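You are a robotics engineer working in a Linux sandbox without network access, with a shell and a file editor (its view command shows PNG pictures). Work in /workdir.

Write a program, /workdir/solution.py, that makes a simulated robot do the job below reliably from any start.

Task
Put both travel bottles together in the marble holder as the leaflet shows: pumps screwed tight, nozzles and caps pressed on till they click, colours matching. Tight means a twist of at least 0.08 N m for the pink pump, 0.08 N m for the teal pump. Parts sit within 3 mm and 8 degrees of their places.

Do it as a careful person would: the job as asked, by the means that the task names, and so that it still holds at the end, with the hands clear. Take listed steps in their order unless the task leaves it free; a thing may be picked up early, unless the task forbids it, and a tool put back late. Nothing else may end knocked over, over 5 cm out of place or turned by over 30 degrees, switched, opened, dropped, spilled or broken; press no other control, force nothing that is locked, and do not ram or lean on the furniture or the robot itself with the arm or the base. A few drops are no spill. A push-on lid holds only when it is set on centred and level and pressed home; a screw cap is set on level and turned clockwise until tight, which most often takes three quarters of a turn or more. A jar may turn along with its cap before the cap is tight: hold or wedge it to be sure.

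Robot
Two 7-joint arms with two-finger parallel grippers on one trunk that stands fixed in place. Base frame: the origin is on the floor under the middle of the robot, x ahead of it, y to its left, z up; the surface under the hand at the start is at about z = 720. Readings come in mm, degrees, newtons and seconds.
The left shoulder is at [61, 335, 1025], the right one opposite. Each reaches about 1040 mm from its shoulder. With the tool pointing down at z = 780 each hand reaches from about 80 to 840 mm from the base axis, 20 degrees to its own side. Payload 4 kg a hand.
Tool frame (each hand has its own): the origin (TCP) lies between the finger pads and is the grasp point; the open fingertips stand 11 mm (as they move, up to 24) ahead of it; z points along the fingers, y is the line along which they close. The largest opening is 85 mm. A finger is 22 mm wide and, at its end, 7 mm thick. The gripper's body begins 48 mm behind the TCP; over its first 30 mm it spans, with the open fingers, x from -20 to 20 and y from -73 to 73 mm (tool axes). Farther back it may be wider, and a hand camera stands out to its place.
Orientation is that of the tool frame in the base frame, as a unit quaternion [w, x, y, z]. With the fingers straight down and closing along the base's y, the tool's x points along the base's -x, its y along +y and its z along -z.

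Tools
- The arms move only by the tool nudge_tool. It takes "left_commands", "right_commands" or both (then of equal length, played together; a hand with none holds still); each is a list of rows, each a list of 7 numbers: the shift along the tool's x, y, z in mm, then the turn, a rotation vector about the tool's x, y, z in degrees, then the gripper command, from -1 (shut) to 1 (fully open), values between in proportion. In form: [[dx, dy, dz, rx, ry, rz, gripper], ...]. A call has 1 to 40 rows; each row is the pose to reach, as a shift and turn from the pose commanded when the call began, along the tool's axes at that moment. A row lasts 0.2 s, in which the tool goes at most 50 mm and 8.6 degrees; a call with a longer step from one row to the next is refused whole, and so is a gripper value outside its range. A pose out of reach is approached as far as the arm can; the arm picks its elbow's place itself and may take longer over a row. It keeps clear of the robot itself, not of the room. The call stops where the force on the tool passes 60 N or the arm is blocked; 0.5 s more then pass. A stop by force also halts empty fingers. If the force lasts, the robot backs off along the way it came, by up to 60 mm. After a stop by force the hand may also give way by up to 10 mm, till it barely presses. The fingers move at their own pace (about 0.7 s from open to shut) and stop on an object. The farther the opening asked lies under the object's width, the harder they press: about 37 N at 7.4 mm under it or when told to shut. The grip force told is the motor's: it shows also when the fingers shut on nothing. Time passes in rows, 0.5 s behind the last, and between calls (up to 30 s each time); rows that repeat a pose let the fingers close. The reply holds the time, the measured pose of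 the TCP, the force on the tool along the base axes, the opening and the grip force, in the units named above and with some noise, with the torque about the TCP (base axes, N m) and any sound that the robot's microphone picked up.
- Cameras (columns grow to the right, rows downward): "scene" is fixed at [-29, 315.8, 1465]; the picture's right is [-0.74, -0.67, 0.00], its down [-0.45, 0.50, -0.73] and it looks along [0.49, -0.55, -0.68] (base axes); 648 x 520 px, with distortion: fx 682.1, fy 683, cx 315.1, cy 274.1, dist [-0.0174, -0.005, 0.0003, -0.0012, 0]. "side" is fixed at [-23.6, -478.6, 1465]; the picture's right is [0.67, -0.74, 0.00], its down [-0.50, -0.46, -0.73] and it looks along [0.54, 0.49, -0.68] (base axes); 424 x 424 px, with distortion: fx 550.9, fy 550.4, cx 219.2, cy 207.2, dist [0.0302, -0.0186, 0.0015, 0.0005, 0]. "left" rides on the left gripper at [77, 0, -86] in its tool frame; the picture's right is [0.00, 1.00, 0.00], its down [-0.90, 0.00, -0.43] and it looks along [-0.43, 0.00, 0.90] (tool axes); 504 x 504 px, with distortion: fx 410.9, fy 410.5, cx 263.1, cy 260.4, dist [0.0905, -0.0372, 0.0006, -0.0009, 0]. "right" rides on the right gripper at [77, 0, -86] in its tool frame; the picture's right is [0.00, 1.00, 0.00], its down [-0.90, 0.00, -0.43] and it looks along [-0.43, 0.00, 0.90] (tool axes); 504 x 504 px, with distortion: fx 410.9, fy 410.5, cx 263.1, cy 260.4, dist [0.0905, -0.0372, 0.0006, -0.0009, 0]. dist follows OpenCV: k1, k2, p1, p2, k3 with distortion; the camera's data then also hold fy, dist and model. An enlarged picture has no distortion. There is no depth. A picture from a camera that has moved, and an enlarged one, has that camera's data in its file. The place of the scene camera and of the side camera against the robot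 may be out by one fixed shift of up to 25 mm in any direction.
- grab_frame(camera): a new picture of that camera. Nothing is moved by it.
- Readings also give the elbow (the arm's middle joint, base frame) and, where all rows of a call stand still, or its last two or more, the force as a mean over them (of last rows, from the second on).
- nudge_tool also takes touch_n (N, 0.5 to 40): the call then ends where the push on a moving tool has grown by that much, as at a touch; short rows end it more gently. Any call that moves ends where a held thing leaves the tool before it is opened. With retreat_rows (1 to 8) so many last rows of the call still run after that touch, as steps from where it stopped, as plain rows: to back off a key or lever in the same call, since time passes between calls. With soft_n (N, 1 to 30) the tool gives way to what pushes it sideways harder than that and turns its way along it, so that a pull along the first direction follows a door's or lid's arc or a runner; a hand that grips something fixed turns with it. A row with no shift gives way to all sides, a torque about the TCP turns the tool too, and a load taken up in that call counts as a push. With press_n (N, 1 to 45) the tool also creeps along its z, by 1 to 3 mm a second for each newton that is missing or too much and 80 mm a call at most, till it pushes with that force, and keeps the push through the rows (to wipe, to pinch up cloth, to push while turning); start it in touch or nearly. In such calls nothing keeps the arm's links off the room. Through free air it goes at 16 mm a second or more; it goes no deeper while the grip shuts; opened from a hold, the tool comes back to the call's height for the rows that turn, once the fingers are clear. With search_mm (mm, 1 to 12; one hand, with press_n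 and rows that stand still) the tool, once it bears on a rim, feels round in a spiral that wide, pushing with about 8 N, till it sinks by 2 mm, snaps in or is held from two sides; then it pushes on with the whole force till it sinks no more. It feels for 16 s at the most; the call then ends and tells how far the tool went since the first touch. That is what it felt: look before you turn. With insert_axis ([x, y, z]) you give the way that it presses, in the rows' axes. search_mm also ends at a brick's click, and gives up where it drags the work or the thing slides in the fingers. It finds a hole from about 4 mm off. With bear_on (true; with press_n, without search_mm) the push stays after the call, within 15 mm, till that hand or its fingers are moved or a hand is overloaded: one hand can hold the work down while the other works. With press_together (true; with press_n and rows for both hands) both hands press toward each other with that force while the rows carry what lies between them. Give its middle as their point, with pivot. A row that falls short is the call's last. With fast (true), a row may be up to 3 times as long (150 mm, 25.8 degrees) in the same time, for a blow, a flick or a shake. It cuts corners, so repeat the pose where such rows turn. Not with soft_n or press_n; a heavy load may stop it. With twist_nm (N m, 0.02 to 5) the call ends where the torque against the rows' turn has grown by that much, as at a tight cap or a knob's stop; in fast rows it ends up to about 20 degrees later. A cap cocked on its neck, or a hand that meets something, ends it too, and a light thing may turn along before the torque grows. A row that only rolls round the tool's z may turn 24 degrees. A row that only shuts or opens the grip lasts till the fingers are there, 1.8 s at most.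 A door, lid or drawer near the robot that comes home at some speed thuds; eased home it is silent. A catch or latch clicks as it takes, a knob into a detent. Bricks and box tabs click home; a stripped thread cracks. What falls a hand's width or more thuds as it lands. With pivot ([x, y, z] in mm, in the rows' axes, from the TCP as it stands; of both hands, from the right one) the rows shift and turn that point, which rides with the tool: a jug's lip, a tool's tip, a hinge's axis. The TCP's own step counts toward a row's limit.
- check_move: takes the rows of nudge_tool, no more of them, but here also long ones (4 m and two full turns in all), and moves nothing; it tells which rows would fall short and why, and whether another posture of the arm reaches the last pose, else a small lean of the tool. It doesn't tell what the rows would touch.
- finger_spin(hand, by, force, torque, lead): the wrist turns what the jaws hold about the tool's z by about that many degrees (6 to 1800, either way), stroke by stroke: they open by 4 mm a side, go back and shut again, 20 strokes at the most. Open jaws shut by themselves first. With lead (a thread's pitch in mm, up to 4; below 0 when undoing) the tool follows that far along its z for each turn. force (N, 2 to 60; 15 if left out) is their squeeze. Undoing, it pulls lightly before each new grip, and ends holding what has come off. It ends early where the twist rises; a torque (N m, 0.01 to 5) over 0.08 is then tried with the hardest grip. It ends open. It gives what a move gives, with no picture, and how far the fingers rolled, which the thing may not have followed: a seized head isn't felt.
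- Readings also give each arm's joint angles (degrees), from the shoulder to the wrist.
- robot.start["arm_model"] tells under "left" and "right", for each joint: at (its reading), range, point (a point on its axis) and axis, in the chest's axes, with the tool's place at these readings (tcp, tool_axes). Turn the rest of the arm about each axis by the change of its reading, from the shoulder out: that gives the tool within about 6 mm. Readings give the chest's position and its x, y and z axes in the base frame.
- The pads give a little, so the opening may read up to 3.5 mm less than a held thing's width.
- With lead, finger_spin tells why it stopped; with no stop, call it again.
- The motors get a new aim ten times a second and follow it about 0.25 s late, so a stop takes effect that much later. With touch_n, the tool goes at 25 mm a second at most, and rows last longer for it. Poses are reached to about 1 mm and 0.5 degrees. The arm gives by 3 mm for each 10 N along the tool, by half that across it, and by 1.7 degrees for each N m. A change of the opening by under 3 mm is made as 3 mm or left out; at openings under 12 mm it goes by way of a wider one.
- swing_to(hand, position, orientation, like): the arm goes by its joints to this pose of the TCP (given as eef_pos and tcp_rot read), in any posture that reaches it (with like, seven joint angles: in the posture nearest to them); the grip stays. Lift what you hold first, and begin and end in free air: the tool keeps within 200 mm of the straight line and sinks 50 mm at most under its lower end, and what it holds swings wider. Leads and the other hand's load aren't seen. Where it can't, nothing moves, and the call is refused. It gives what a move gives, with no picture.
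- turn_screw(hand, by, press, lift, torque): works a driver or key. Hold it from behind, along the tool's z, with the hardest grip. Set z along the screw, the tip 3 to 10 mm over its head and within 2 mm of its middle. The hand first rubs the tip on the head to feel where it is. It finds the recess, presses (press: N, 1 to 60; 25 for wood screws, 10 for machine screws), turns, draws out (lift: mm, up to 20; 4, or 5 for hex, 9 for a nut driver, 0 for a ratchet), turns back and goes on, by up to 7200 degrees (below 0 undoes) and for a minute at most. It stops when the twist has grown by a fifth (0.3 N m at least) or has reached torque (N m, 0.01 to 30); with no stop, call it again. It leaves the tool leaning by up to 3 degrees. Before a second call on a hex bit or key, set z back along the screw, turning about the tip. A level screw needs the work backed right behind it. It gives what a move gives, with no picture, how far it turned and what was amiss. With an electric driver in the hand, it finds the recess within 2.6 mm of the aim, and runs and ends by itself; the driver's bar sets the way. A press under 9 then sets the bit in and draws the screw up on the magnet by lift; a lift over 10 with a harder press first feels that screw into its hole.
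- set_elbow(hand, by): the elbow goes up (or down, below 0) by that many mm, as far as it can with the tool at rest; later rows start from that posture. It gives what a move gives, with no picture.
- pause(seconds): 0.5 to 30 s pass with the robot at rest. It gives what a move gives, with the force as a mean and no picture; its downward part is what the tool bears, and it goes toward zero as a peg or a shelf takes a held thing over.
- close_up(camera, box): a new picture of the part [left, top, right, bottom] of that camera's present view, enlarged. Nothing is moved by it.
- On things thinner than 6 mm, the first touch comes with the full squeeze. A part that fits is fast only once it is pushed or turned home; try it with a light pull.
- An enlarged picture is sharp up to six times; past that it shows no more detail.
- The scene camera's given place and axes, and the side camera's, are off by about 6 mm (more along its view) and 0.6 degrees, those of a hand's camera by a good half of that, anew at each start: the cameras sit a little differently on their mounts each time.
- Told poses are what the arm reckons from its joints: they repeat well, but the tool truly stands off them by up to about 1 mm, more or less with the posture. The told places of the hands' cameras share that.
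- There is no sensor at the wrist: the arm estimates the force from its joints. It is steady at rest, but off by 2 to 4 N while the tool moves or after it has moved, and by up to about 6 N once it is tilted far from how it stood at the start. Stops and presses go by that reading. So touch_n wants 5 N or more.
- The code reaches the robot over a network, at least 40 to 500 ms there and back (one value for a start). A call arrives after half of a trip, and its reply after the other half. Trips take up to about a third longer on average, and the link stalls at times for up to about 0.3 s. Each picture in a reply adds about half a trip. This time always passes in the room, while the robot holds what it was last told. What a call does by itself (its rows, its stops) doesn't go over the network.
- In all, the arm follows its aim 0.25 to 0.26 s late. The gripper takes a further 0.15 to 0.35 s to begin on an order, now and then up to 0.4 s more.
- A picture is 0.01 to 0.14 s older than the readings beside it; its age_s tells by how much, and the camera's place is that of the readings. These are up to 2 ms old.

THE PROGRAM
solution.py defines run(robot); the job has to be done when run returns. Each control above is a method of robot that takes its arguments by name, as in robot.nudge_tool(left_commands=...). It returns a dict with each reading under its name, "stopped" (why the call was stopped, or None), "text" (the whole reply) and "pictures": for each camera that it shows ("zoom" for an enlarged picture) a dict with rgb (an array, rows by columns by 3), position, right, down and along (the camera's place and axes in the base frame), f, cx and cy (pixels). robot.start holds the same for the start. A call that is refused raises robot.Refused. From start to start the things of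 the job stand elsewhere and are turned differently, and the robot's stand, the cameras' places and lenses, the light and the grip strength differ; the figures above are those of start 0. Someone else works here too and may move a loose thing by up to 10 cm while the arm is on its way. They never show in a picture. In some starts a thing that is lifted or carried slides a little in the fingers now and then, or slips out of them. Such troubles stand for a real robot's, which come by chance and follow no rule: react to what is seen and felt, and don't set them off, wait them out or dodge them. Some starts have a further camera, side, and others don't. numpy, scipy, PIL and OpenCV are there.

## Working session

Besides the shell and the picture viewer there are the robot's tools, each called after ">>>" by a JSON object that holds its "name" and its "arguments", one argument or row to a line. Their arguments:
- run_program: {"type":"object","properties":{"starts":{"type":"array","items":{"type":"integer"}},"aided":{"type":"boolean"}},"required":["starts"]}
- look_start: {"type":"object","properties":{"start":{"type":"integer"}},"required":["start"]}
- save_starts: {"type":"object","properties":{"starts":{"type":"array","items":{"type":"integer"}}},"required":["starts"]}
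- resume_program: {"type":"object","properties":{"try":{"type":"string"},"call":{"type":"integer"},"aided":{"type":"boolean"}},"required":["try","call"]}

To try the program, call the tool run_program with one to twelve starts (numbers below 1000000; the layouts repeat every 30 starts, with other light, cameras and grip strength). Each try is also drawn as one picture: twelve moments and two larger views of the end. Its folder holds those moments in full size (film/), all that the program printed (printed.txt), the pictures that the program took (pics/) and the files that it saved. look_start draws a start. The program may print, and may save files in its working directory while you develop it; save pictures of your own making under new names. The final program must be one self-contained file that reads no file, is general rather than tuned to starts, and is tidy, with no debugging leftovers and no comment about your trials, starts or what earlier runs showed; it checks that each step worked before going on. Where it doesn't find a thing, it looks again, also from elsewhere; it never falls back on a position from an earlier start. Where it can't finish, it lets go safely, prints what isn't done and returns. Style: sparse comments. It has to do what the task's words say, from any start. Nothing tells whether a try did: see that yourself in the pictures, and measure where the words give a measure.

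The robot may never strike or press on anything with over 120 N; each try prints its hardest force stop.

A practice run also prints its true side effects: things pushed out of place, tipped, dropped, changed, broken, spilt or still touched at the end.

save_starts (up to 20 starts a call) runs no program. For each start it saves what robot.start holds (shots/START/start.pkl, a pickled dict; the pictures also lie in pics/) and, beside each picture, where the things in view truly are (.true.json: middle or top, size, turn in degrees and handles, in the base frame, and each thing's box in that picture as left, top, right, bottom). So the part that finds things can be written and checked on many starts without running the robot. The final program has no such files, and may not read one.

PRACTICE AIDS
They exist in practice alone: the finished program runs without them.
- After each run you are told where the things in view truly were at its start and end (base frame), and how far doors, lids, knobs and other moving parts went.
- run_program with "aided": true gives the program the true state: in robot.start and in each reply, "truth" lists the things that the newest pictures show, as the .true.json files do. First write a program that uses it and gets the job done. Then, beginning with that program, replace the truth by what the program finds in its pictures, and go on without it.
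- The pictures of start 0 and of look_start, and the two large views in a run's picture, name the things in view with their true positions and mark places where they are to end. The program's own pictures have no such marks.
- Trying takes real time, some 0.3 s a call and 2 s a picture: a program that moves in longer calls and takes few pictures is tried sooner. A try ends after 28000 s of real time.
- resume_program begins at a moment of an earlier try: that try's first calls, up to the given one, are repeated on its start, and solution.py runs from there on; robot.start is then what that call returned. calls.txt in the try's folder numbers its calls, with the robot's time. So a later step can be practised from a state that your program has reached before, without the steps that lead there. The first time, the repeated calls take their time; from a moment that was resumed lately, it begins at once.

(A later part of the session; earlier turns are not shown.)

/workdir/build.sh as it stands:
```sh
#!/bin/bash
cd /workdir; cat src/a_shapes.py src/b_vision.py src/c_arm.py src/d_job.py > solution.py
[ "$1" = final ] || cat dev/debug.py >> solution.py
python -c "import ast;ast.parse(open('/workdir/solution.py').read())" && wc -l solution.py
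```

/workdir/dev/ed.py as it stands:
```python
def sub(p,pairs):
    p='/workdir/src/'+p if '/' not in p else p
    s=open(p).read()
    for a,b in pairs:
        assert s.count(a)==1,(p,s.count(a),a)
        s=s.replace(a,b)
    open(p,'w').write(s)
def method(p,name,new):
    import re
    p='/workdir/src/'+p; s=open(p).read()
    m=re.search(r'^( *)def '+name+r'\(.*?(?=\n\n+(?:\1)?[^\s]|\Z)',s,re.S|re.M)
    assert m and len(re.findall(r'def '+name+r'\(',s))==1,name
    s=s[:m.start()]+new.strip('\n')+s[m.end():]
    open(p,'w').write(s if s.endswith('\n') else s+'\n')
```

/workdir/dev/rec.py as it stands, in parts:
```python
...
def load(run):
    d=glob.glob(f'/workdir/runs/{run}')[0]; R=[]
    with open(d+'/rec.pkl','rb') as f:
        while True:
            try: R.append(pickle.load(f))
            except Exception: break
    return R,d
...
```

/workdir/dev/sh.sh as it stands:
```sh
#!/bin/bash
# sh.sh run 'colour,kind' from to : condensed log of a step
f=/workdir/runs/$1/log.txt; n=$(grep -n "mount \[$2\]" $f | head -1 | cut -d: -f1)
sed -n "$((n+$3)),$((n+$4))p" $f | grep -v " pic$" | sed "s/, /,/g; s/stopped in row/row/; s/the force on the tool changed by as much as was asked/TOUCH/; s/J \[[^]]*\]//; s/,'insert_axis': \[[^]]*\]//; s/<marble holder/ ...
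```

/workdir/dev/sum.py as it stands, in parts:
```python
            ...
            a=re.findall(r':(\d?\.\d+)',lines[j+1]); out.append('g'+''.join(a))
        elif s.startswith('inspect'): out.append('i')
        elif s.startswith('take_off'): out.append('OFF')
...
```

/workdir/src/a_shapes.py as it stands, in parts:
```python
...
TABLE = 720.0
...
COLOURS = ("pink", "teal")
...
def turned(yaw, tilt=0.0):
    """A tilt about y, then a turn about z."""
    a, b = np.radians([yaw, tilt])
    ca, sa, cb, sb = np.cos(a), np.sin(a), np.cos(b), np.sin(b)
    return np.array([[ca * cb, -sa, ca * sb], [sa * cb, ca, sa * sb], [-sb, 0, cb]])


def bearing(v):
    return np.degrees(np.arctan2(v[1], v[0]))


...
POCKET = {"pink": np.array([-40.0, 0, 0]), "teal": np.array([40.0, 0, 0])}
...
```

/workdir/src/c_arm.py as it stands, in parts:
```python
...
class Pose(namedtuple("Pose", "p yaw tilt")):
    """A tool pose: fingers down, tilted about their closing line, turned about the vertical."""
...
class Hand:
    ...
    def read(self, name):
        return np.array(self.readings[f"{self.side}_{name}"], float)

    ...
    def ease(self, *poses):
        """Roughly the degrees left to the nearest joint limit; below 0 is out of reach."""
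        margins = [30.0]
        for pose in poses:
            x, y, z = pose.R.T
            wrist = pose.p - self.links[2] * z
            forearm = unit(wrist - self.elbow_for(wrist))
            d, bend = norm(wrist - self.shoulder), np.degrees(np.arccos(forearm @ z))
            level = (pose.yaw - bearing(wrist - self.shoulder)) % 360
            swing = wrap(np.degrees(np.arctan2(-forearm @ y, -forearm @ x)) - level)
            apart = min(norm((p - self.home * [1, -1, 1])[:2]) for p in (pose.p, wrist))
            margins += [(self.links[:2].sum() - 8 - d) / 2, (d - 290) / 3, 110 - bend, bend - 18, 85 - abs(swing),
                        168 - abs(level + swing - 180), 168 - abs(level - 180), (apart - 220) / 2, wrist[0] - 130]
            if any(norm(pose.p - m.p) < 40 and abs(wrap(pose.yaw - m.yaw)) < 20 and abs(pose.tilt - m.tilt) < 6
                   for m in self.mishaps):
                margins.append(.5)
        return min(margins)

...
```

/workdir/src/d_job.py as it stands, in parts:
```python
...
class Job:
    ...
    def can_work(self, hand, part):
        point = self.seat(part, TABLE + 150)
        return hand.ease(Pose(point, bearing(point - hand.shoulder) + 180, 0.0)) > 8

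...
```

>>> {"name": "run_program", "arguments": {
  "starts": [22,1,2,9],
  "aided": true
}}

```text
start 22: the program ran to its end; ended at 882 s after 399 calls; force stops 0; side effects: none; picture: runs/026_start22/film.png
truly, at the start (base frame, mm): marble bottle holder middle [457.0, 71.0, 734.0], turned -94.0 degrees; pink travel bottle middle [676.0, 104.0, 755.0], turned 70.0 degrees; teal travel bottle middle [698.0, 8.0, 755.0], turned -175.0 degrees; pink pump middle [396.0, -205.0, 734.0], turned -151.0 degrees; pink nozzle middle [526.0, 76.0, 727.0], turned 148.0 degrees; pink bottle cap middle [558.0, -220.0, 733.0], turned -176.0 degrees; teal pump middle [518.0, -97.0, 734.0], turned -177.0 degrees; teal nozzle middle [597.0, -23.0, 727.0], turned 15.0 degrees; teal bottle cap middle [614.0, -73.0, 733.0], turned -173.0 degrees; opal globe middle [483.0, -297.0, 741.0], turned 180.0 degrees; opal globe middle [556.0, -297.0, 741.0], turned 180.0 degrees; pump rest middle [568.0, -140.0, 749.0], turned -90.0 degrees; led module middle [398.0, -350.0, 735.0], turned 180.0 degrees; opal globe middle [629.0, -297.0, 741.0], turned 180.0 degrees; led module middle [398.0, -397.0, 735.0], turned 180.0 degrees; led module middle [398.0, -444.0, 735.0], turned 180.0 degrees
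truly, at the end (base frame, mm): marble bottle holder middle [458.0, 71.0, 734.0], turned -95.0 degrees; pink travel bottle middle [462.0, 111.0, 762.0], turned 85.0 degrees; teal travel bottle middle [455.0, 31.0, 762.0], turned -95.0 degrees; pink pump middle [462.0, 111.0, 777.0], turned -95.0 degrees; pink nozzle middle [462.0, 111.0, 816.0], turned 142.0 degrees; pink bottle cap middle [462.0, 111.0, 816.0], turned 179.0 degrees; teal pump middle [455.0, 31.0, 777.0], turned -135.0 degrees; teal nozzle middle [455.0, 31.0, 816.0], turned 10.0 degrees; teal bottle cap middle [455.0, 31.0, 816.0], turned -165.0 degrees; led module middle [398.0, -491.0, 735.0], turned 180.0 degrees; led module middle [398.0, -444.0, 735.0], turned 180.0 degrees; led module middle [398.0, -538.0, 735.0], turned 180.0 degrees; led module middle [398.0, -397.0, 735.0], turned 180.0 degrees; led module middle [398.0, -350.0, 735.0], turned 180.0 degrees; opal globe middle [483.0, -297.0, 741.0], turned 180.0 degrees; vanity mirror middle [558.0, -465.0, 738.0], turned -90.0 degrees
Both bottles are put together.

start 1: the program ran to its end; ended at 876 s after 404 calls; force stops 0; side effects: none; picture: runs/026_start1/film.png
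truly, at the start (base frame, mm): marble bottle holder middle [602.0, 163.0, 734.0], turned -82.0 degrees; pink travel bottle middle [400.0, 103.0, 755.0], turned -130.0 degrees; teal travel bottle middle [687.0, 278.0, 755.0], turned 37.0 degrees; pink pump middle [471.0, 44.0, 734.0], turned -177.0 degrees; pink nozzle middle [453.0, -147.0, 727.0], turned -30.0 degrees; pink bottle cap middle [704.0, 105.0, 733.0], turned -134.0 degrees; teal pump middle [458.0, 98.0, 733.0], turned 67.0 degrees; teal nozzle middle [451.0, 217.0, 727.0], turned 154.0 degrees; teal bottle cap middle [684.0, 168.0, 733.0], turned 29.0 degrees; opal globe middle [533.0, -197.0, 741.0], turned 180.0 degrees; pump rest middle [618.0, -40.0, 749.0], turned -90.0 degrees; led module middle [448.0, -250.0, 735.0], turned 180.0 degrees; opal globe middle [606.0, -197.0, 741.0], turned 180.0 degrees; led module middle [448.0, -297.0, 735.0], turned 180.0 degrees; opal globe middle [679.0, -197.0, 741.0], turned 180.0 degrees; led module middle [448.0, -344.0, 735.0], turned 180.0 degrees
truly, at the end (base frame, mm): marble bottle holder middle [606.0, 164.0, 734.0], turned -86.0 degrees; pink travel bottle middle [603.0, 203.0, 762.0], turned -87.0 degrees; teal travel bottle middle [609.0, 124.0, 762.0], turned 4.0 degrees; pink pump middle [603.0, 203.0, 777.0], turned -72.0 degrees; pink nozzle middle [603.0, 203.0, 816.0], turned -29.0 degrees; pink bottle cap middle [603.0, 203.0, 816.0], turned -127.0 degrees; teal pump middle [609.0, 124.0, 777.0], turned 23.0 degrees; teal nozzle middle [609.0, 124.0, 816.0], turned 154.0 degrees; teal bottle cap middle [609.0, 124.0, 816.0], turned 35.0 degrees; led module middle [448.0, -438.0, 735.0], turned 180.0 degrees; led module middle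 [448.0, -391.0, 735.0], turned 180.0 degrees; led module middle [448.0, -344.0, 735.0], turned 180.0 degrees; led module middle [448.0, -297.0, 735.0], turned 180.0 degrees; led module middle [448.0, -250.0, 735.0], turned 180.0 degrees
Both bottles are put together.

start 2: the program ran to its end; ended at 1132 s after 505 calls; force stops 0; side effects: none; picture: runs/026_start2/film.png
truly, at the start (base frame, mm): marble bottle holder middle [365.0, -254.0, 734.0], turned 35.0 degrees; pink travel bottle middle [327.0, 19.0, 755.0], turned 59.0 degrees; teal travel bottle middle [537.0, -133.0, 755.0], turned 110.0 degrees; pink pump middle [608.0, 81.0, 734.0], turned 128.0 degrees; pink nozzle middle [626.0, -128.0, 727.0], turned -60.0 degrees; pink bottle cap middle [408.0, 3.0, 733.0], turned 116.0 degrees; teal pump middle [483.0, 32.0, 734.0], turned 169.0 degrees; teal nozzle middle [500.0, -187.0, 727.0], turned -171.0 degrees; teal bottle cap middle [611.0, -60.0, 733.0], turned 107.0 degrees; opal globe middle [579.0, -397.0, 741.0], turned 180.0 degrees; opal globe middle [506.0, -397.0, 741.0], turned 180.0 degrees; pump rest middle [518.0, -240.0, 749.0], turned -90.0 degrees; opal globe middle [433.0, -397.0, 741.0], turned 180.0 degrees; vanity mirror middle [508.0, -565.0, 738.0], turned -90.0 degrees; leaflet middle [766.0, -565.0, 853.0], turned -90.0 degrees; led module middle [348.0, -450.0, 735.0], turned 180.0 degrees
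truly, at the end (base frame, mm): marble bottle holder middle [366.0, -253.0, 734.0], turned 34.0 degrees; pink travel bottle middle [333.0, -275.0, 762.0], turned -147.0 degrees; teal travel bottle middle [399.0, -230.0, 762.0], turned 123.0 degrees; pink pump middle [333.0, -275.0, 777.0], turned 93.0 degrees; pink nozzle middle [333.0, -275.0, 816.0], turned -73.0 degrees; pink bottle cap middle [333.0, -275.0, 816.0], turned 118.0 degrees; teal pump middle [399.0, -230.0, 777.0], turned -51.0 degrees; teal nozzle middle [399.0, -230.0, 816.0], turned -168.0 degrees; teal bottle cap middle [399.0, -230.0, 816.0], turned 100.0 degrees; led module middle [348.0, -497.0, 735.0], turned 180.0 degrees; led module middle [348.0, -450.0, 735.0], turned 180.0 degrees; led module middle [348.0, -544.0, 735.0], turned 180.0 degrees; led module middle [348.0, -591.0, 735.0], turned 180.0 degrees; opal globe middle [433.0, -397.0, 741.0], turned 180.0 degrees; led module middle [348.0, -638.0, 735.0], turned 180.0 degrees; opal globe middle [506.0, -397.0, 741.0], turned 180.0 degrees
Retrying: the pink bottle slipped out of the fingers
Retrying: the pink bottle slipped out of the fingers
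Both bottles are put together.

start 9: the program ran to its end; ended at 789 s after 368 calls; force stops 0; side effects: none; picture: runs/026_start9/film.png
truly, at the start (base frame, mm): marble bottle holder middle [306.0, 82.0, 734.0], turned -122.0 degrees; pink travel bottle middle [462.0, 2.0, 755.0], turned 24.0 degrees; teal travel bottle middle [606.0, 45.0, 755.0], turned 146.0 degrees; pink pump middle [521.0, 39.0, 734.0], turned 95.0 degrees; pink nozzle middle [404.0, 226.0, 727.0], turned -167.0 degrees; pink bottle cap middle [264.0, 216.0, 733.0], turned -138.0 degrees; teal pump middle [370.0, -159.0, 734.0], turned -55.0 degrees; teal nozzle middle [624.0, -23.0, 727.0], turned -88.0 degrees; teal bottle cap middle [503.0, 113.0, 733.0], turned 68.0 degrees; pump rest middle [468.0, -90.0, 749.0], turned -90.0 degrees; opal globe middle [456.0, -247.0, 741.0], turned -180.0 degrees; opal globe middle [383.0, -247.0, 741.0], turned -180.0 degrees; opal globe middle [529.0, -247.0, 741.0], turned -180.0 degrees; led module middle [298.0, -300.0, 735.0], turned -180.0 degrees; leaflet middle [761.0, 45.0, 853.0], turned -89.0 degrees; led module middle [298.0, -347.0, 735.0], turned -180.0 degrees
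truly, at the end (base frame, mm): marble bottle holder middle [307.0, 82.0, 734.0], turned -122.0 degrees; pink travel bottle middle [328.0, 117.0, 762.0], turned 58.0 degrees; teal travel bottle middle [285.0, 49.0, 762.0], turned 148.0 degrees; pink pump middle [328.0, 117.0, 777.0], turned 164.0 degrees; pink nozzle middle [328.0, 117.0, 816.0], turned -171.0 degrees; pink bottle cap middle [328.0, 117.0, 816.0], turned -164.0 degrees; teal pump middle [285.0, 49.0, 777.0], turned 126.0 degrees; teal nozzle middle [285.0, 49.0, 816.0], turned -96.0 degrees; teal bottle cap middle [285.0, 49.0, 816.0], turned 61.0 degrees; led module middle [298.0, -488.0, 735.0], turned -180.0 degrees; led module middle [298.0, -441.0, 735.0], turned -180.0 degrees; led module middle [298.0, -394.0, 735.0], turned -180.0 degrees; led module middle [298.0, -347.0, 735.0], turned -180.0 degrees; vanity mirror middle [458.0, -415.0, 738.0], turned -90.0 degrees; led module middle [298.0, -300.0, 735.0], turned -180.0 degrees; opal globe middle [383.0, -247.0, 741.0], turned -180.0 degrees
Both bottles are put together.
```

```bash
cd /workdir; sed -i "s/elif s.startswith('inspect')/elif s.startswith('work_in'): out.append('w')\n        elif s.startswith('inspect')/" dev/sum.py; python dev/sum.py '026*'
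```

```text
026_start1  | pbot:Pg.70wi | tbot:Pg.53wwwi | ppum:PdPg.69wis720 s157! t0.54i | tpum:PdPg.74wg.80wg.78wg.75wis720 s151! t0.14t0.51i | pnoz:Pg.68w snap33i | tnoz:Pg.71www snap33i | pcap:Pg.63w snap33i | tcap:Pg.69www snap33i end 737s
026_start2  | pbot:PdPdPd[the pink bottle slipped out of the fingers]? | pbot:Pd[the pink bottle slipped out of the fingers]? | pbot:PdPg.83wwwwwi | tbot:Pg.66wwwwwwwg.64wwwwwwwg.67wwwwwwwi | ppum:Pg.67wis720 s152! t0.40i | tpum:Pg.68wis720 s164! t0.47i | pnoz:Pg.63ww snap33i | tnoz:Pg.65w snap22i | pcap:Pg.76wwww snap33i | tcap:Pg.73w snap22i end 889s
026_start22  | pbot:Pg.80wwwi | tbot:Pg.68wwi | ppum:PPdPg.71wis720 s151! t0.12t0.45i | tpum:Pg.67wis720 s150! t0.38i | pnoz:P?Pg.81w snap33i | tnoz:Pg.60wwwww snap33i | pcap:Pg.72ww snap22i | tcap:Pg.75ww snap22i end 722s
026_start9  | pbot:Pg.78wi | tbot:Pg.66wwwwi | ppum:Pg.65wis720 s167! t0.38i | tpum:Pg.75wis720 s149! t0.41i | pnoz:Pg.79w snap33i | tnoz:Pg.79wwww snap22i | pcap:Pg.65wiA snap22i | tcap:Pg.61wwww snap22i end 658s
```

View /workdir/runs/026_start2/film.png

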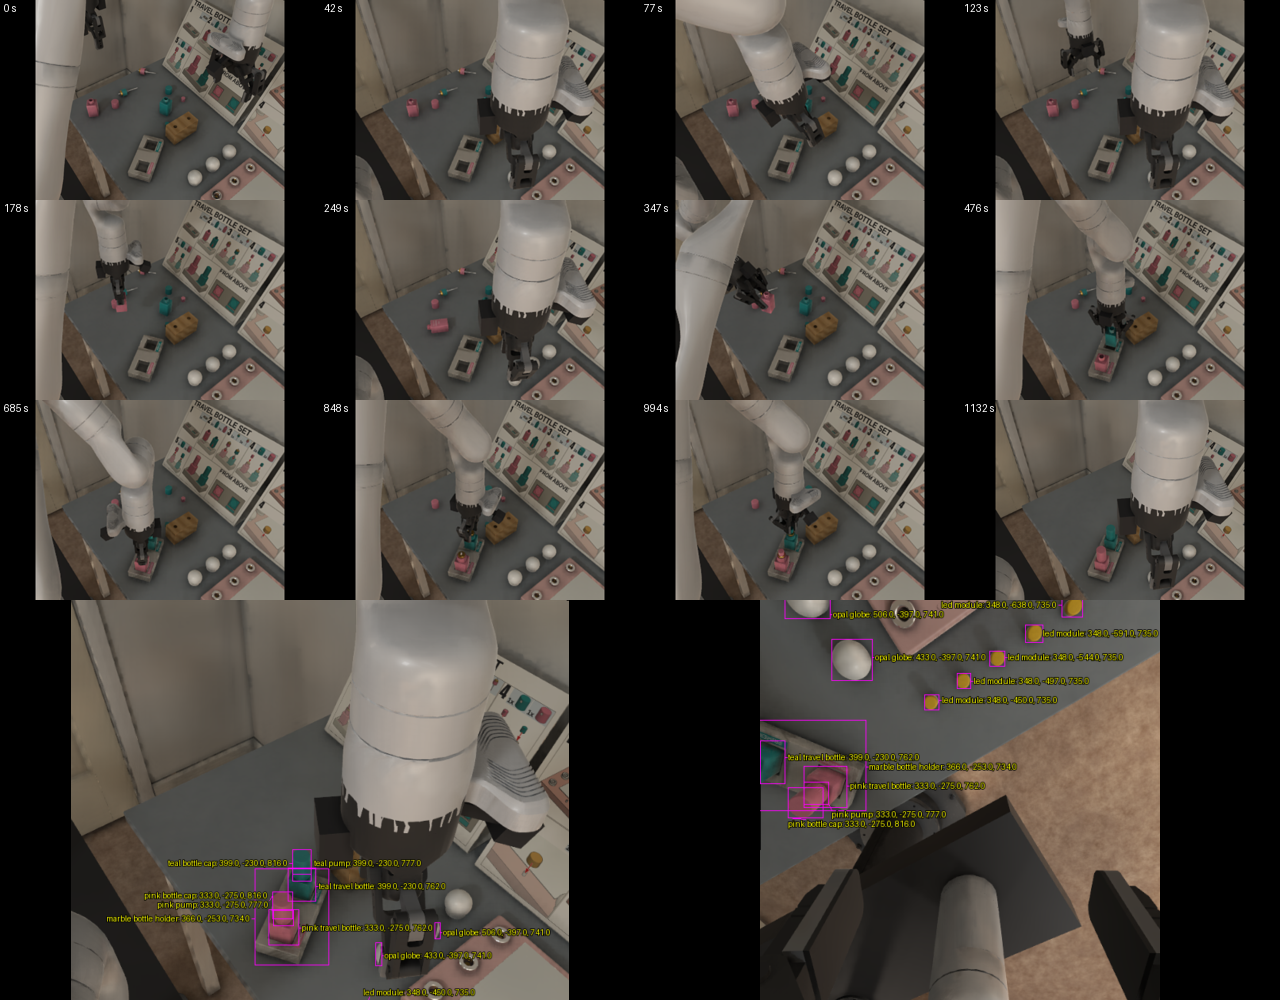

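```bash
cd /workdir; dev/sh.sh 026_start2 pink,bottle 0 175 200
```

```text
mount [pink,bottle]
 pick <pink bottle [326.9,19.2,749.0] y58 l0.0> G(56,right,P([326.9,19.2,782.3],148,0),48) 
   -> True <pink bottle [326.7,19.3,749.0] y59 l0.0> | agree pbot:.96 pcap:1.00
  . #83  r {'touch_n': 8} 166.7 [326.3,18.8,816.6] F [0.4,0.0,1.7] Mz 0.0 w 48.5  
   -> True <pink bottle [326.8,19.2,749.0] y59 l0.0> | agree pbot:.98
  . #86  r {'touch_n': 8} 171.3 [326.9,19.8,782.6] F [-0.2,-1.8,0.9] Mz -0.08 w 48.5  
  -> True Grip([0.3,0.0,33.5],0.0)
 put_down right
  . #91  r {'touch_n': 6} 183.3 [380.2,-99.8,782.3] F [-0.6,-1.1,3.3] Mz -0.04 w 33.2  
 pick <pink bottle [380.4,-100.0,749.0] y150 l0.0> G(68,left,P([380.4,-100.0,782.3],240,0),48) 
   -> True <pink bottle [380.3,-100.6,749.0] y150 l0.0> | agree pbot:.83 pcap:.42
  . #100  l {'touch_n': 8} 205.3 [380.0,-100.5,816.9] F [-1.1,-0.7,1.7] Mz 0.04 w 48.5  
   -> True <pink bottle [380.3,-100.4,749.0] y150 l0.0> | agree pbot:.85
  . #103  l {'touch_n': 8} 209.9 [380.0,-100.4,781.5] F [-0.7,0.1,-0.1] Mz -0.03 w 48.5  
  -> True Grip([0.3,0.0,32.8],0.0)
 put_down left
  . #108  l {'touch_n': 6} 221.6 [395.3,-115.8,785.0] F [-0.8,-0.4,0.2] Mz -0.03 w 33.2  {'stopped': 'row 12 (left hand): TOUCH; the commanded pose now l'}
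 pick <pink bottle [395.4,-115.6,749.0] y-120 l0.0> G(70,left,P([395.4,-115.6,782.3],-120,0),48) 
   -> True <pink bottle [394.9,-114.5,749.0] y-120 l0.0> | agree pbot:.82 tnoz:1.00
  . #116  l {'touch_n': 8} 234.8 [395.6,-114.4,817.1] F [-1.3,-0.7,0.8] Mz -0.14 w 47.6  
   -> True <pink bottle [394.8,-114.7,749.0] y-120 l0.0> | agree pbot:.84
  . #119  l {'touch_n': 8} 239.5 [394.4,-114.4,781.7] F [0.9,-0.6,-0.1] Mz 0.11 w 47.6  
  -> True Grip([-0.5,0.0,33.1],0.0)
 put_down left
  !! the pink bottle slipped out of the fingers
recover
 search [pink,bottle] [395.0,-115.1,720.0]
  update [V,V,V,V] 4
   -> [[teal,pump],[pink,bottle],[pink,cap],[teal,nozzle],[teal,bottle],[marble,holder]] 
mount [pink,bottle]
 pick <pink bottle [363.3,-97.4,737.0] y160 l90.0> G(45,right,P([372.3,-100.7,750.7],340,35),48) 
   -> True <pink bottle [363.0,-97.6,737.0] y152 l90.0> | agree pbot:.89 pcap:.54
  . #137  r {'touch_n': 8} 283.5 [367.1,-100.2,787.3] F [-0.1,-1.0,1.3] Mz -0.1 w 48.5  
   -> True <pink bottle [363.9,-98.1,737.0] y152 l90.0> | agree pbot:1.00
  . #140  r {'touch_n': 8} 288.3 [368.8,-100.8,752.8] F [-0.3,-0.9,0.0] Mz -0.05 w 48.5  
  -> True Grip([-0.3,0.0,16.7],-110.0)
 put_down right
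  !! the pink bottle slipped out of the fingers
recover
 search [pink,bottle] [364.7,-98.3,720.0]
  update [V,V,V,V] 4
   -> [[teal,pump],[pink,bottle],[pink,cap],[teal,nozzle],[marble,holder]] 
mount [pink,bottle]
 pick <pink bottle [403.8,-99.0,737.0] y120 l90.0> G(52,right,P([397.9,-88.7,748.9],120,45),48) 
   -> True <pink bottle [404.2,-98.8,737.0] y125 l90.0> | agree pbot:1.00 tnoz:1.00 pcap:1.00 tbot:.74
  . #158  r {'touch_n': 8} 327.9 [397.7,-89.6,783.7] F [-1.4,1.1,0.9] Mz -0.01 w 48.5  
   -> True <pink bottle [404.2,-98.5,737.0] y125 l90.0> | agree pbot:1.00
  . #161  r {'touch_n': 8} 332.5 [397.9,-88.7,748.3] F [-1.5,2.0,1.8] Mz 0.0 w 48.5  
  -> True Grip([0.1,0.0,16.7],45.0)
 put_down right
  . #168  r {'touch_n': 6} 353.7 [389.1,-104.7,761.8] F [-0.4,0.4,4.5] Mz -0.13 w 33.2  
 pick <pink bottle [395.1,-114.8,749.0] y-60 l0.0> G(72,right,P([400.7,-124.7,780.3],-60,20),48) 
   -> True <pink bottle [395.0,-114.8,749.0] y-60 l0.0> | agree pbot:1.00 tnoz:.40 pcap:1.00 tbot:.47
  . #177  r {'touch_n': 8} 372.9 [401.0,-124.9,815.3] F [-0.4,-0.4,1.2] Mz -0.04 w 48.5  
   -> True <pink bottle [395.3,-115.0,749.0] y-60 l0.0> | agree pbot:.83
  . #180  r {'touch_n': 8} 377.6 [400.7,-124.5,780.6] F [-0.7,-0.6,2.7] Mz -0.04 w 48.5  
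  -> True Grip([-0.5,0.0,33.8],-20.0)
 BIAS [3.0,0.4,-0.0]
 set_on right
  check_grip right V
   ->  Grip([-0.6,-0.2,34.1],-20.0) | agree pbot:.83
   -> True <H [364.6,-253.6,747.2] y35 l0.0>[]
  work_in right P([341.4,-285.3,789.2],305,20)
   . #187  r {'touch_n': 7} 391.7 [340.2,-285.6,805.1] F [-2.9,-2.6,0.9] Mz -0.05 w 33.2  {'stopped': 'row 6 (right hand): TOUCH; the commanded pose now l'}
   -> False 
  work_in right P([342.9,-287.3,789.2],305,20)
```

```bash
cd /workdir; dev/sh.sh 026_start2 teal,bottle 0 140 130 | grep -v "False\|work_in"
```

```text
mount [teal,bottle]
 pick <teal bottle [536.9,-133.0,749.0] y20 l0.0> G(100,right,P([536.9,-133.0,782.3],200,0),48) 
   -> True <teal bottle [536.2,-132.8,749.0] y20 l0.0> | agree tbot:.78 tcap:.66 tnoz:.97 pnoz:1.00 wres:.53
  . #212  r {'touch_n': 8} 436.5 [535.6,-132.4,817.0] F [-1.1,-0.3,1.0] Mz 0.0 w 47.9  
   -> True <teal bottle [535.8,-132.9,749.0] y20 l0.0> | agree tbot:.84
  . #215  r {'touch_n': 8} 441.1 [536.2,-133.4,781.9] F [-1.2,0.4,1.6] Mz 0.12 w 47.9  
  -> True Grip([0.1,0.0,33.3],0.0)
 BIAS [3.2,2.5,-0.0]
 set_on right
  check_grip right V
   ->  Grip([0.1,-0.2,33.8],0.0) | agree tbot:.66
   -> True <H [365.1,-253.5,747.2] y35 l0.0>[]
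   . #222  r {'touch_n': 7} 455.7 [400.4,-228.0,809.5] F [-1.2,-0.7,3.1] Mz -0.04 w 33.2  {'stopped': 'row 5 (right hand): TOUCH; 
   . #225  r {'touch_n': 7} 460.3 [397.9,-230.0,807.3] F [-1.5,-0.9,0.1] Mz 0.01 w 33.2  {'stopped': 'row 5 (right hand): TOUCH; t
   . #228  r {'touch_n': 7} 464.6 [402.7,-226.5,809.6] F [-0.9,-1.6,1.6] Mz 0.03 w 33.2  {'stopped': 'row 4 (right hand): TOUCH; t
   . #231  r {'touch_n': 7} 469.0 [401.0,-230.6,809.1] F [-0.6,0.1,0.2] Mz -0.01 w 33.2  {'stopped': 'row 5 (right hand): TOUCH; t
   . #234  r {'touch_n': 7} 473.3 [400.6,-225.3,809.4] F [-1.4,0.4,1.1] Mz 0.08 w 33.2  {'stopped': 'row 4 (right hand): TOUCH; th
   . #237  r {'touch_n': 7} 477.7 [403.4,-229.8,809.4] F [-2.1,-1.0,2.4] Mz 0.05 w 33.2  {'stopped': 'row 4 (right hand): TOUCH; t
   . #240  r {'touch_n': 7} 482.2 [397.8,-227.5,808.1] F [-1.4,-1.3,3.0] Mz 0.12 w 33.2  {'stopped': 'row 5 (right hand): TOUCH; t
  check_grip right V
   ->  Grip([0.1,0.1,35.6],0.0) | agree tbot:.64
   -> True <H [365.2,-253.6,747.2] y35 l0.0>[]
   . #247  r {'touch_n': 7} 494.7 [401.1,-227.9,809.4] F [-0.9,-1.6,1.8] Mz -0.09 w 33.2  {'stopped': 'row 5 (right hand): TOUCH; 
   . #250  r {'touch_n': 7} 499.2 [398.6,-231.0,806.8] F [-0.8,-1.1,1.2] Mz -0.07 w 33.2  {'stopped': 'row 5 (right hand): TOUCH; 
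   . #253  r {'touch_n': 7} 503.6 [402.1,-224.1,809.1] F [-0.7,-0.7,2.1] Mz -0.02 w 33.2  {'stopped': 'row 3 (right hand): TOUCH; 
   . #256  r {'touch_n': 7} 507.9 [403.4,-230.8,809.3] F [-1.2,-0.1,1.3] Mz 0.03 w 33.2  {'stopped': 'row 4 (right hand): TOUCH; t
   . #259  r {'touch_n': 7} 512.5 [399.0,-225.5,808.9] F [-0.8,0.1,2.5] Mz -0.11 w 33.2  {'stopped': 'row 4 (right hand): TOUCH; t
   . #262  r {'touch_n': 7} 516.8 [404.4,-227.8,809.3] F [-1.2,-0.3,1.8] Mz 0.02 w 33.2  {'stopped': 'row 4 (right hand): TOUCH; t
   . #265  r {'touch_n': 7} 521.5 [397.7,-229.3,806.9] F [-1.3,-0.2,1.6] Mz -0.02 w 33.2  {'stopped': 'row 4 (right hand): TOUCH; 
  check_grip right V
   ->  Grip([0.1,0.4,34.2],0.0) | agree tbot:.67
   -> True <H [365.4,-253.7,747.2] y35 l0.0>[]
   . #272  r {'touch_n': 7} 534.0 [401.4,-227.9,809.0] F [-0.2,-0.3,1.3] Mz 0.03 w 33.2  {'stopped': 'row 5 (right hand): TOUCH; t
   . #275  r {'touch_n': 7} 538.4 [401.0,-230.9,808.8] F [-1.2,-0.8,0.7] Mz 0.03 w 33.2  {'stopped': 'row 4 (right hand): TOUCH; t
   . #278  r {'touch_n': 7} 542.8 [400.5,-225.1,808.9] F [-0.2,-0.1,1.8] Mz -0.03 w 33.2  {'stopped': 'row 4 (right hand): TOUCH; 
   . #281  r {'touch_n': 7} 547.2 [403.0,-228.9,808.8] F [-1.9,0.3,2.6] Mz 0.02 w 33.2  {'stopped': 'row 4 (right hand): TOUCH; th
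   . #284  r {'touch_n': 7} 551.4 [398.9,-226.7,808.9] F [-1.6,-0.5,2.8] Mz 0.01 w 33.2  {'stopped': 'row 4 (right hand): TOUCH; t
   . #287  r {'touch_n': 7} 555.8 [402.6,-226.7,808.7] F [-1.4,-1.5,1.4] Mz 0.05 w 33.2  {'stopped': 'row 4 (right hand): TOUCH; t
```

```bash
cd /workdir; ls shots | tr '\n' ' '; ls dev; cat dev/replay.py | head -40; grep -n "work_in\|tighten\|finger_spin" -A1 runs/026_start2/log.txt | grep " J " | sed 's/, /,/g' | cut -c1-200 | awk 'NR%4==0' | head -20
```

```text
0 1 10 11 12 13 14 15 16 17 18 19 2 20 21 22 23 24 25 26 27 28 29 3 4 5 6 7 8 9 a.png
b.png
base.py
col.py
debug.py
e1.py
ed.py
geo.pkl
geo.py
k.py
lay.py
lg.sh
m0.png
m1.png
mont.py
rec.py
replay.py
scen1.py
scen2.py
sh.sh
st.py
sum.py
summ.py
t1.py
t2.py
t3.py
t4.py
t5.py
t6.py
t7.py
t8.py
t9.py
t_find.py
v0.py
"""replay(run, n): runs the current code against the recorded replies till call n; gives the job"""
exec(open('/workdir/dev/rec.py').read().split("if __name__")[0])
class Halt(BaseException): pass
class Replay:
    class Refused(Exception): pass
    def __init__(s,R,n): s.R=R; s.i=0; s.n=n; s.start=R[0][2]
    def __getattr__(s,name):
        def f(**k):
            s.i+=1
            if s.i>s.n or s.i>=len(s.R) or s.R[s.i][0]!=name: print('halt at',s.i,name); raise Halt
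            return s.R[s.i][2]
        return f
def replay(run,n):
    R,d=load(run); job=Job(Replay(R,n))
    try: job.run()
    except Halt: pass
    return job,R
275-   . #196  r {'touch_n': 7} 404.8 [343.9,-284.5,808.1] F [-0.6,-0.1,0.7] Mz -0.05 w 33.2 J [-18,32,-15,124,-12,38,140] {'stopped': 'stopped in row 4 (right hand): the force on the tool changed by 
334-   . #228  r {'touch_n': 7} 464.6 [402.7,-226.5,809.6] F [-0.9,-1.6,1.6] Mz 0.03 w 33.2 J [24,29,9,122,-9,30,28] {'stopped': 'stopped in row 4 (right hand): the force on the tool changed by as muc
354-   . #240  r {'touch_n': 7} 482.2 [397.8,-227.5,808.1] F [-1.4,-1.3,3.0] Mz 0.12 w 33.2 J [23,29,9,123,-9,29,27] {'stopped': 'stopped in row 5 (right hand): the force on the tool changed by as muc
382-   . #256  r {'touch_n': 7} 507.9 [403.4,-230.8,809.3] F [-1.2,-0.1,1.3] Mz 0.03 w 33.2 J [21,29,7,122,-7,30,27] {'stopped': 'stopped in row 4 (right hand): the force on the tool changed by as muc
410-   . #272  r {'touch_n': 7} 534.0 [401.4,-227.9,809.0] F [-0.2,-0.3,1.3] Mz 0.03 w 33.2 J [21,29,6,122,-6,30,24] {'stopped': 'stopped in row 5 (right hand): the force on the tool changed by as muc
430-   . #284  r {'touch_n': 7} 551.4 [398.9,-226.7,808.9] F [-1.6,-0.5,2.8] Mz 0.01 w 33.2 J [20,29,5,122,-6,30,24] {'stopped': 'stopped in row 4 (right hand): the force on the tool changed by as muc
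506:  . #325 finger_spin r {'by': 720,'force': 15,'torque': 0.15,'lead': 3} 685.3 [333.1,-275.6,817.4] F [-0.9,-0.7,0.2] Mz -0.07 w 40.8 J [58,34,66,137,-52,40,-162] {'fingers rolled': '720.0','stroke
580:  . #366 finger_spin r {'by': 720,'force': 15,'torque': 0.15,'lead': 3} 848.2 [398.5,-230.5,817.6] F [-0.1,-0.3,1.0] Mz -0.11 w 40.5 J [32,28,22,122,-20,33,-56] {'fingers rolled': '720.0','strokes
639-   . #400  r {'touch_n': 7} 937.3 [333.6,-275.0,842.2] F [-0.3,-0.5,1.8] Mz 0.03 w 15.6 J [31,18,25,134,-15,30,-51] {'stopped': 'stopped in row 3 (right hand): the force on the tool changed by as 
747-   . #462  r {'touch_n': 7} 1051.2 [335.5,-275.9,840.9] F [-0.3,0.5,1.5] Mz 0.05 w 26.9 J [32,19,27,134,-17,30,-49] {'stopped': 'stopped in row 4 (right hand): the force on the tool changed by as 
```

```bash
cd /workdir; cat dev/rec.py | head -30; cat > dev/reach.py <<'EOF'
exec(open('/workdir/dev/rec.py').read().split("if __name__")[0])
import json,glob,pickle
class Rb:
    def __init__(s,st): s.start=st
for n in range(30):
    st=pickle.load(open(f'/workdir/shots/{n}/start.pkl','rb'))
    T={}
    for f in glob.glob(f'/workdir/shots/{n}/pics/*.true.json'):
        j=json.load(open(f))
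        for t in (j if isinstance(j,list) else j.get('things',j)): T.setdefault(t['name'],t)
    if n==0: print(T.get('marble bottle holder'),st['arm_model']['right']['range'])
    h=T.get('marble bottle holder')
    if not h: print(n,'-'); continue
    p=np.array(h['middle']); yaw=h['turn'] if 'turn' in h else h['turned']
    hands=[Hand(Rb(st),s) for s in('left','right')]
    out=[]
    for c in COLOURS:
        q=p+turned(yaw)@POCKET[c]; q[2]=TABLE+150
        out.append([round(hd.ease(Pose(q,bearing(q-hd.shoulder)+180,0.))) for hd in hands])
    print(n,p,yaw,out,np.round(hands[1].shoulder),np.round(hands[1].links))
EOF
python dev/reach.py
```

```text
import sys,pickle,glob,re
exec(''.join(open(f'/workdir/src/{n}.py').read() for n in('a_shapes','b_vision','c_arm','d_job')))
def load(run):
    d=glob.glob(f'/workdir/runs/{run}')[0]; R=[]
    with open(d+'/rec.pkl','rb') as f:
        while True:
            try: R.append(pickle.load(f))
            except Exception: break
    return R,d
def lenses(R,d):
    L={'left':Lens(),'right':Lens()}; n=0
    for name,k,r in R:
        if name=='grab_frame' and n<21: n+=1; View(r['pictures'][k['camera']],L[k['camera']]).learn_white()
    side=None
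    for line in open(d+'/log.txt'):
        m=re.match(r'\s*calibrate (\w+)',line)
        if m: side=m[1]
        m=re.match(r'\s*->  \[(.*?)\]\[(.*?)\]',line)
        if m and side: L[side].error=np.array([float(x) for x in (m[1].replace(',',' ')+' '+m[2]).split()]); side=None
    return L
def view(R,L,i):
    name,k,r=R[i]; return View(r['pictures']['zoom' if name=='close_up' else k['camera']],L[k['camera']])
def tool(R,i):
    side=R[i][1]['camera']
    while side+'_eef_pos' not in R[i][2]: i-=1
    r=R[i][2]; w,x,y,z=r[side+'_tcp_rot']; return Rotation.from_quat([x,y,z,w]).as_matrix(),np.array(r[side+'_eef_pos'])
def draw(v,things=(),k=1,edges=True):
    im=cv2.resize((255*(v.rgb/max(160,np.percentile(v.rgb,99.5))).clip(0,1)**.8).astype(np.uint8),None,fx=k,fy=k,interpolation=cv2.INTER_CUBIC)
    for t in things:
        for c,S in t.solids():
{'name': 'marble bottle holder', 'centre': [591.0, 23.0, 734.0], 'size': [144.0, 68.0, 28.0], 'yaw': 60.0, 'tilt': 0, 'foot_top_z': [720.0, 747.0], 'box': [209, 175, 265, 238]} [[-175.0, 175.0], [-126.0, 126.0], [-175.0, 175.0], [2.0, 145.0], [-175.0, 175.0], [-117.0, 117.0], [-175.0, 175.0]]Traceback (most recent call last):
  File "/workdir/dev/reach.py", line 14, in <module>
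    p=np.array(h['middle']); yaw=h['turn'] if 'turn' in h else h['turned']
               ~^^^^^^^^^^
KeyError: 'middle'
```

```bash
cd /workdir; sed -i "s/p=np.array(h\['middle'\]); yaw=.*/p=np.array(h['centre']); yaw=h['yaw']/" dev/reach.py; python dev/reach.py
```

```text
{'name': 'marble bottle holder', 'centre': [591.0, 23.0, 734.0], 'size': [144.0, 68.0, 28.0], 'yaw': 60.0, 'tilt': 0, 'foot_top_z': [720.0, 747.0], 'box': [209, 175, 265, 238]} [[-175.0, 175.0], [-126.0, 126.0], [-175.0, 175.0], [2.0, 145.0], [-175.0, 175.0], [-117.0, 117.0], [-175.0, 175.0]]
0 [591.  23. 734.] 60.0 [[30, 30], [30, 15]] [  56. -333. 1025.] [421. 314. 310.]
1 [602. 163. 734.] -82.0 [[30, -24], [30, -1]] [  61. -335. 1025.] [421. 314. 310.]
2 [ 365. -254.  734.] 35.0 [[-7, 9], [24, 22]] [  62. -335. 1025.] [421. 314. 310.]
3 [493. 129. 734.] 178.0 [[30, 23], [30, 30]] [  58. -335. 1025.] [421. 314. 310.]
4 [268.  12. 734.] 87.0 [[28, 24], [23, 30]] [  56. -334. 1025.] [421. 314. 310.]
5 [287. -56. 734.] 164.0 [[30, 25], [28, 22]] [  56. -334. 1025.] [421. 314. 310.]
6 [580.  26. 734.] -61.0 [[30, 30], [30, 30]] [  58. -334. 1025.] [421. 314. 310.]
7 [523.  62. 734.] 142.0 [[30, 30], [30, 30]] [  61. -335. 1025.] [421. 314. 310.]
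8 [459.  -5. 734.] 95.0 [[30, 30], [30, 30]] [  59. -335. 1025.] [421. 314. 310.]
9 [306.  82. 734.] -122.0 [[22, 30], [23, 30]] [  61. -335. 1025.] [421. 314. 310.]
10 [489. -60. 734.] -94.0 [[30, 30], [30, 30]] [  58. -335. 1025.] [421. 314. 310.]
11 [425.  30. 734.] 87.0 [[30, 30], [30, 30]] [  59. -335. 1025.] [421. 314. 310.]
12 [518. -32. 734.] -84.0 [[30, 30], [30, 30]] [  57. -335. 1025.] [421. 314. 310.]
13 [489. -65. 734.] 109.0 [[30, 30], [30, 30]] [  61. -335. 1025.] [421. 314. 310.]
14 [434.  53. 734.] 109.0 [[30, 30], [30, 30]] [  59. -335. 1025.] [421. 314. 310.]
15 [515. -34. 734.] -92.0 [[30, 30], [30, 30]] [  57. -335. 1025.] [421. 314. 310.]
16 [401. 135. 734.] -166.0 [[28, 30], [24, 30]] [  58. -335. 1025.] [421. 314. 310.]
17 [497.  -2. 734.] -83.0 [[30, 30], [30, 30]] [  58. -335. 1025.] [421. 314. 310.]
18 [488. -17. 734.] -96.0 [[30, 30], [30, 30]] [  58. -335. 1025.] [421. 314. 310.]
19 [506.  23. 734.] -31.0 [[30, 30], [30, 30]] [  56. -334. 1025.] [421. 314. 310.]
20 [601. -91. 734.] 174.0 [[-5, 30], [28, 30]] [  63. -335. 1025.] [421. 314. 310.]
21 [515. -19. 734.] -48.0 [[30, 30], [30, 30]] [  58. -335. 1025.] [421. 314. 310.]
22 [457.  71. 734.] -94.0 [[30, 30], [30, 30]] [  57. -335. 1025.] [421. 314. 310.]
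23 [466.   5. 734.] -64.0 [[30, 30], [30, 30]] [  58. -335. 1025.] [421. 314. 310.]
24 [ 643. -207.  734.] 97.0 [[-57, 30], [-27, 30]] [  58. -335. 1025.] [421. 314. 310.]
25 [453.  45. 734.] -176.0 [[30, 30], [30, 30]] [  57. -335. 1025.] [421. 314. 310.]
26 [590. 115. 734.] -136.0 [[30, -13], [30, 26]] [  59. -335. 1025.] [421. 314. 310.]
27 [496. -15. 734.] -17.0 [[30, 30], [30, 30]] [  58. -335. 1025.] [421. 314. 310.]
28 [369. -78. 734.] -4.0 [[30, 24], [30, 29]] [  58. -335. 1025.] [421. 314. 310.]
29 [326.  23. 734.] 126.0 [[30, 29], [24, 30]] [  62. -335. 1025.] [421. 315. 310.]
```

```bash
cd /workdir; python - <<'EOF'
import sys; sys.path.insert(0,'/workdir/dev')
from ed import *
sub('c_arm.py',[("(d - 290) / 3","(d - 270) / 3")])
sub('d_job.py',[("+ 180, 0.0)) > 8","+ 180, 0.0)) > 4")])
EOF
./build.sh; grep -c BIAS solution.py; grep -n "d - 270\|0.0)) > 4" solution.py; python dev/reach.py | sed -n '4p;2p'
```

```text
1695 solution.py
0
701:            margins += [(self.links[:2].sum() - 8 - d) / 2, (d - 270) / 3, 110 - bend, bend - 18, 85 - abs(swing),
1246:        return hand.ease(Pose(point, bearing(point - hand.shoulder) + 180, 0.0)) > 4
0 [591.  23. 734.] 60.0 [[30, 30], [30, 15]] [  56. -333. 1025.] [421. 314. 310.]
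2 [ 365. -254.  734.] 35.0 [[-7, 15], [24, 22]] [  62. -335. 1025.] [421. 314. 310.]
```

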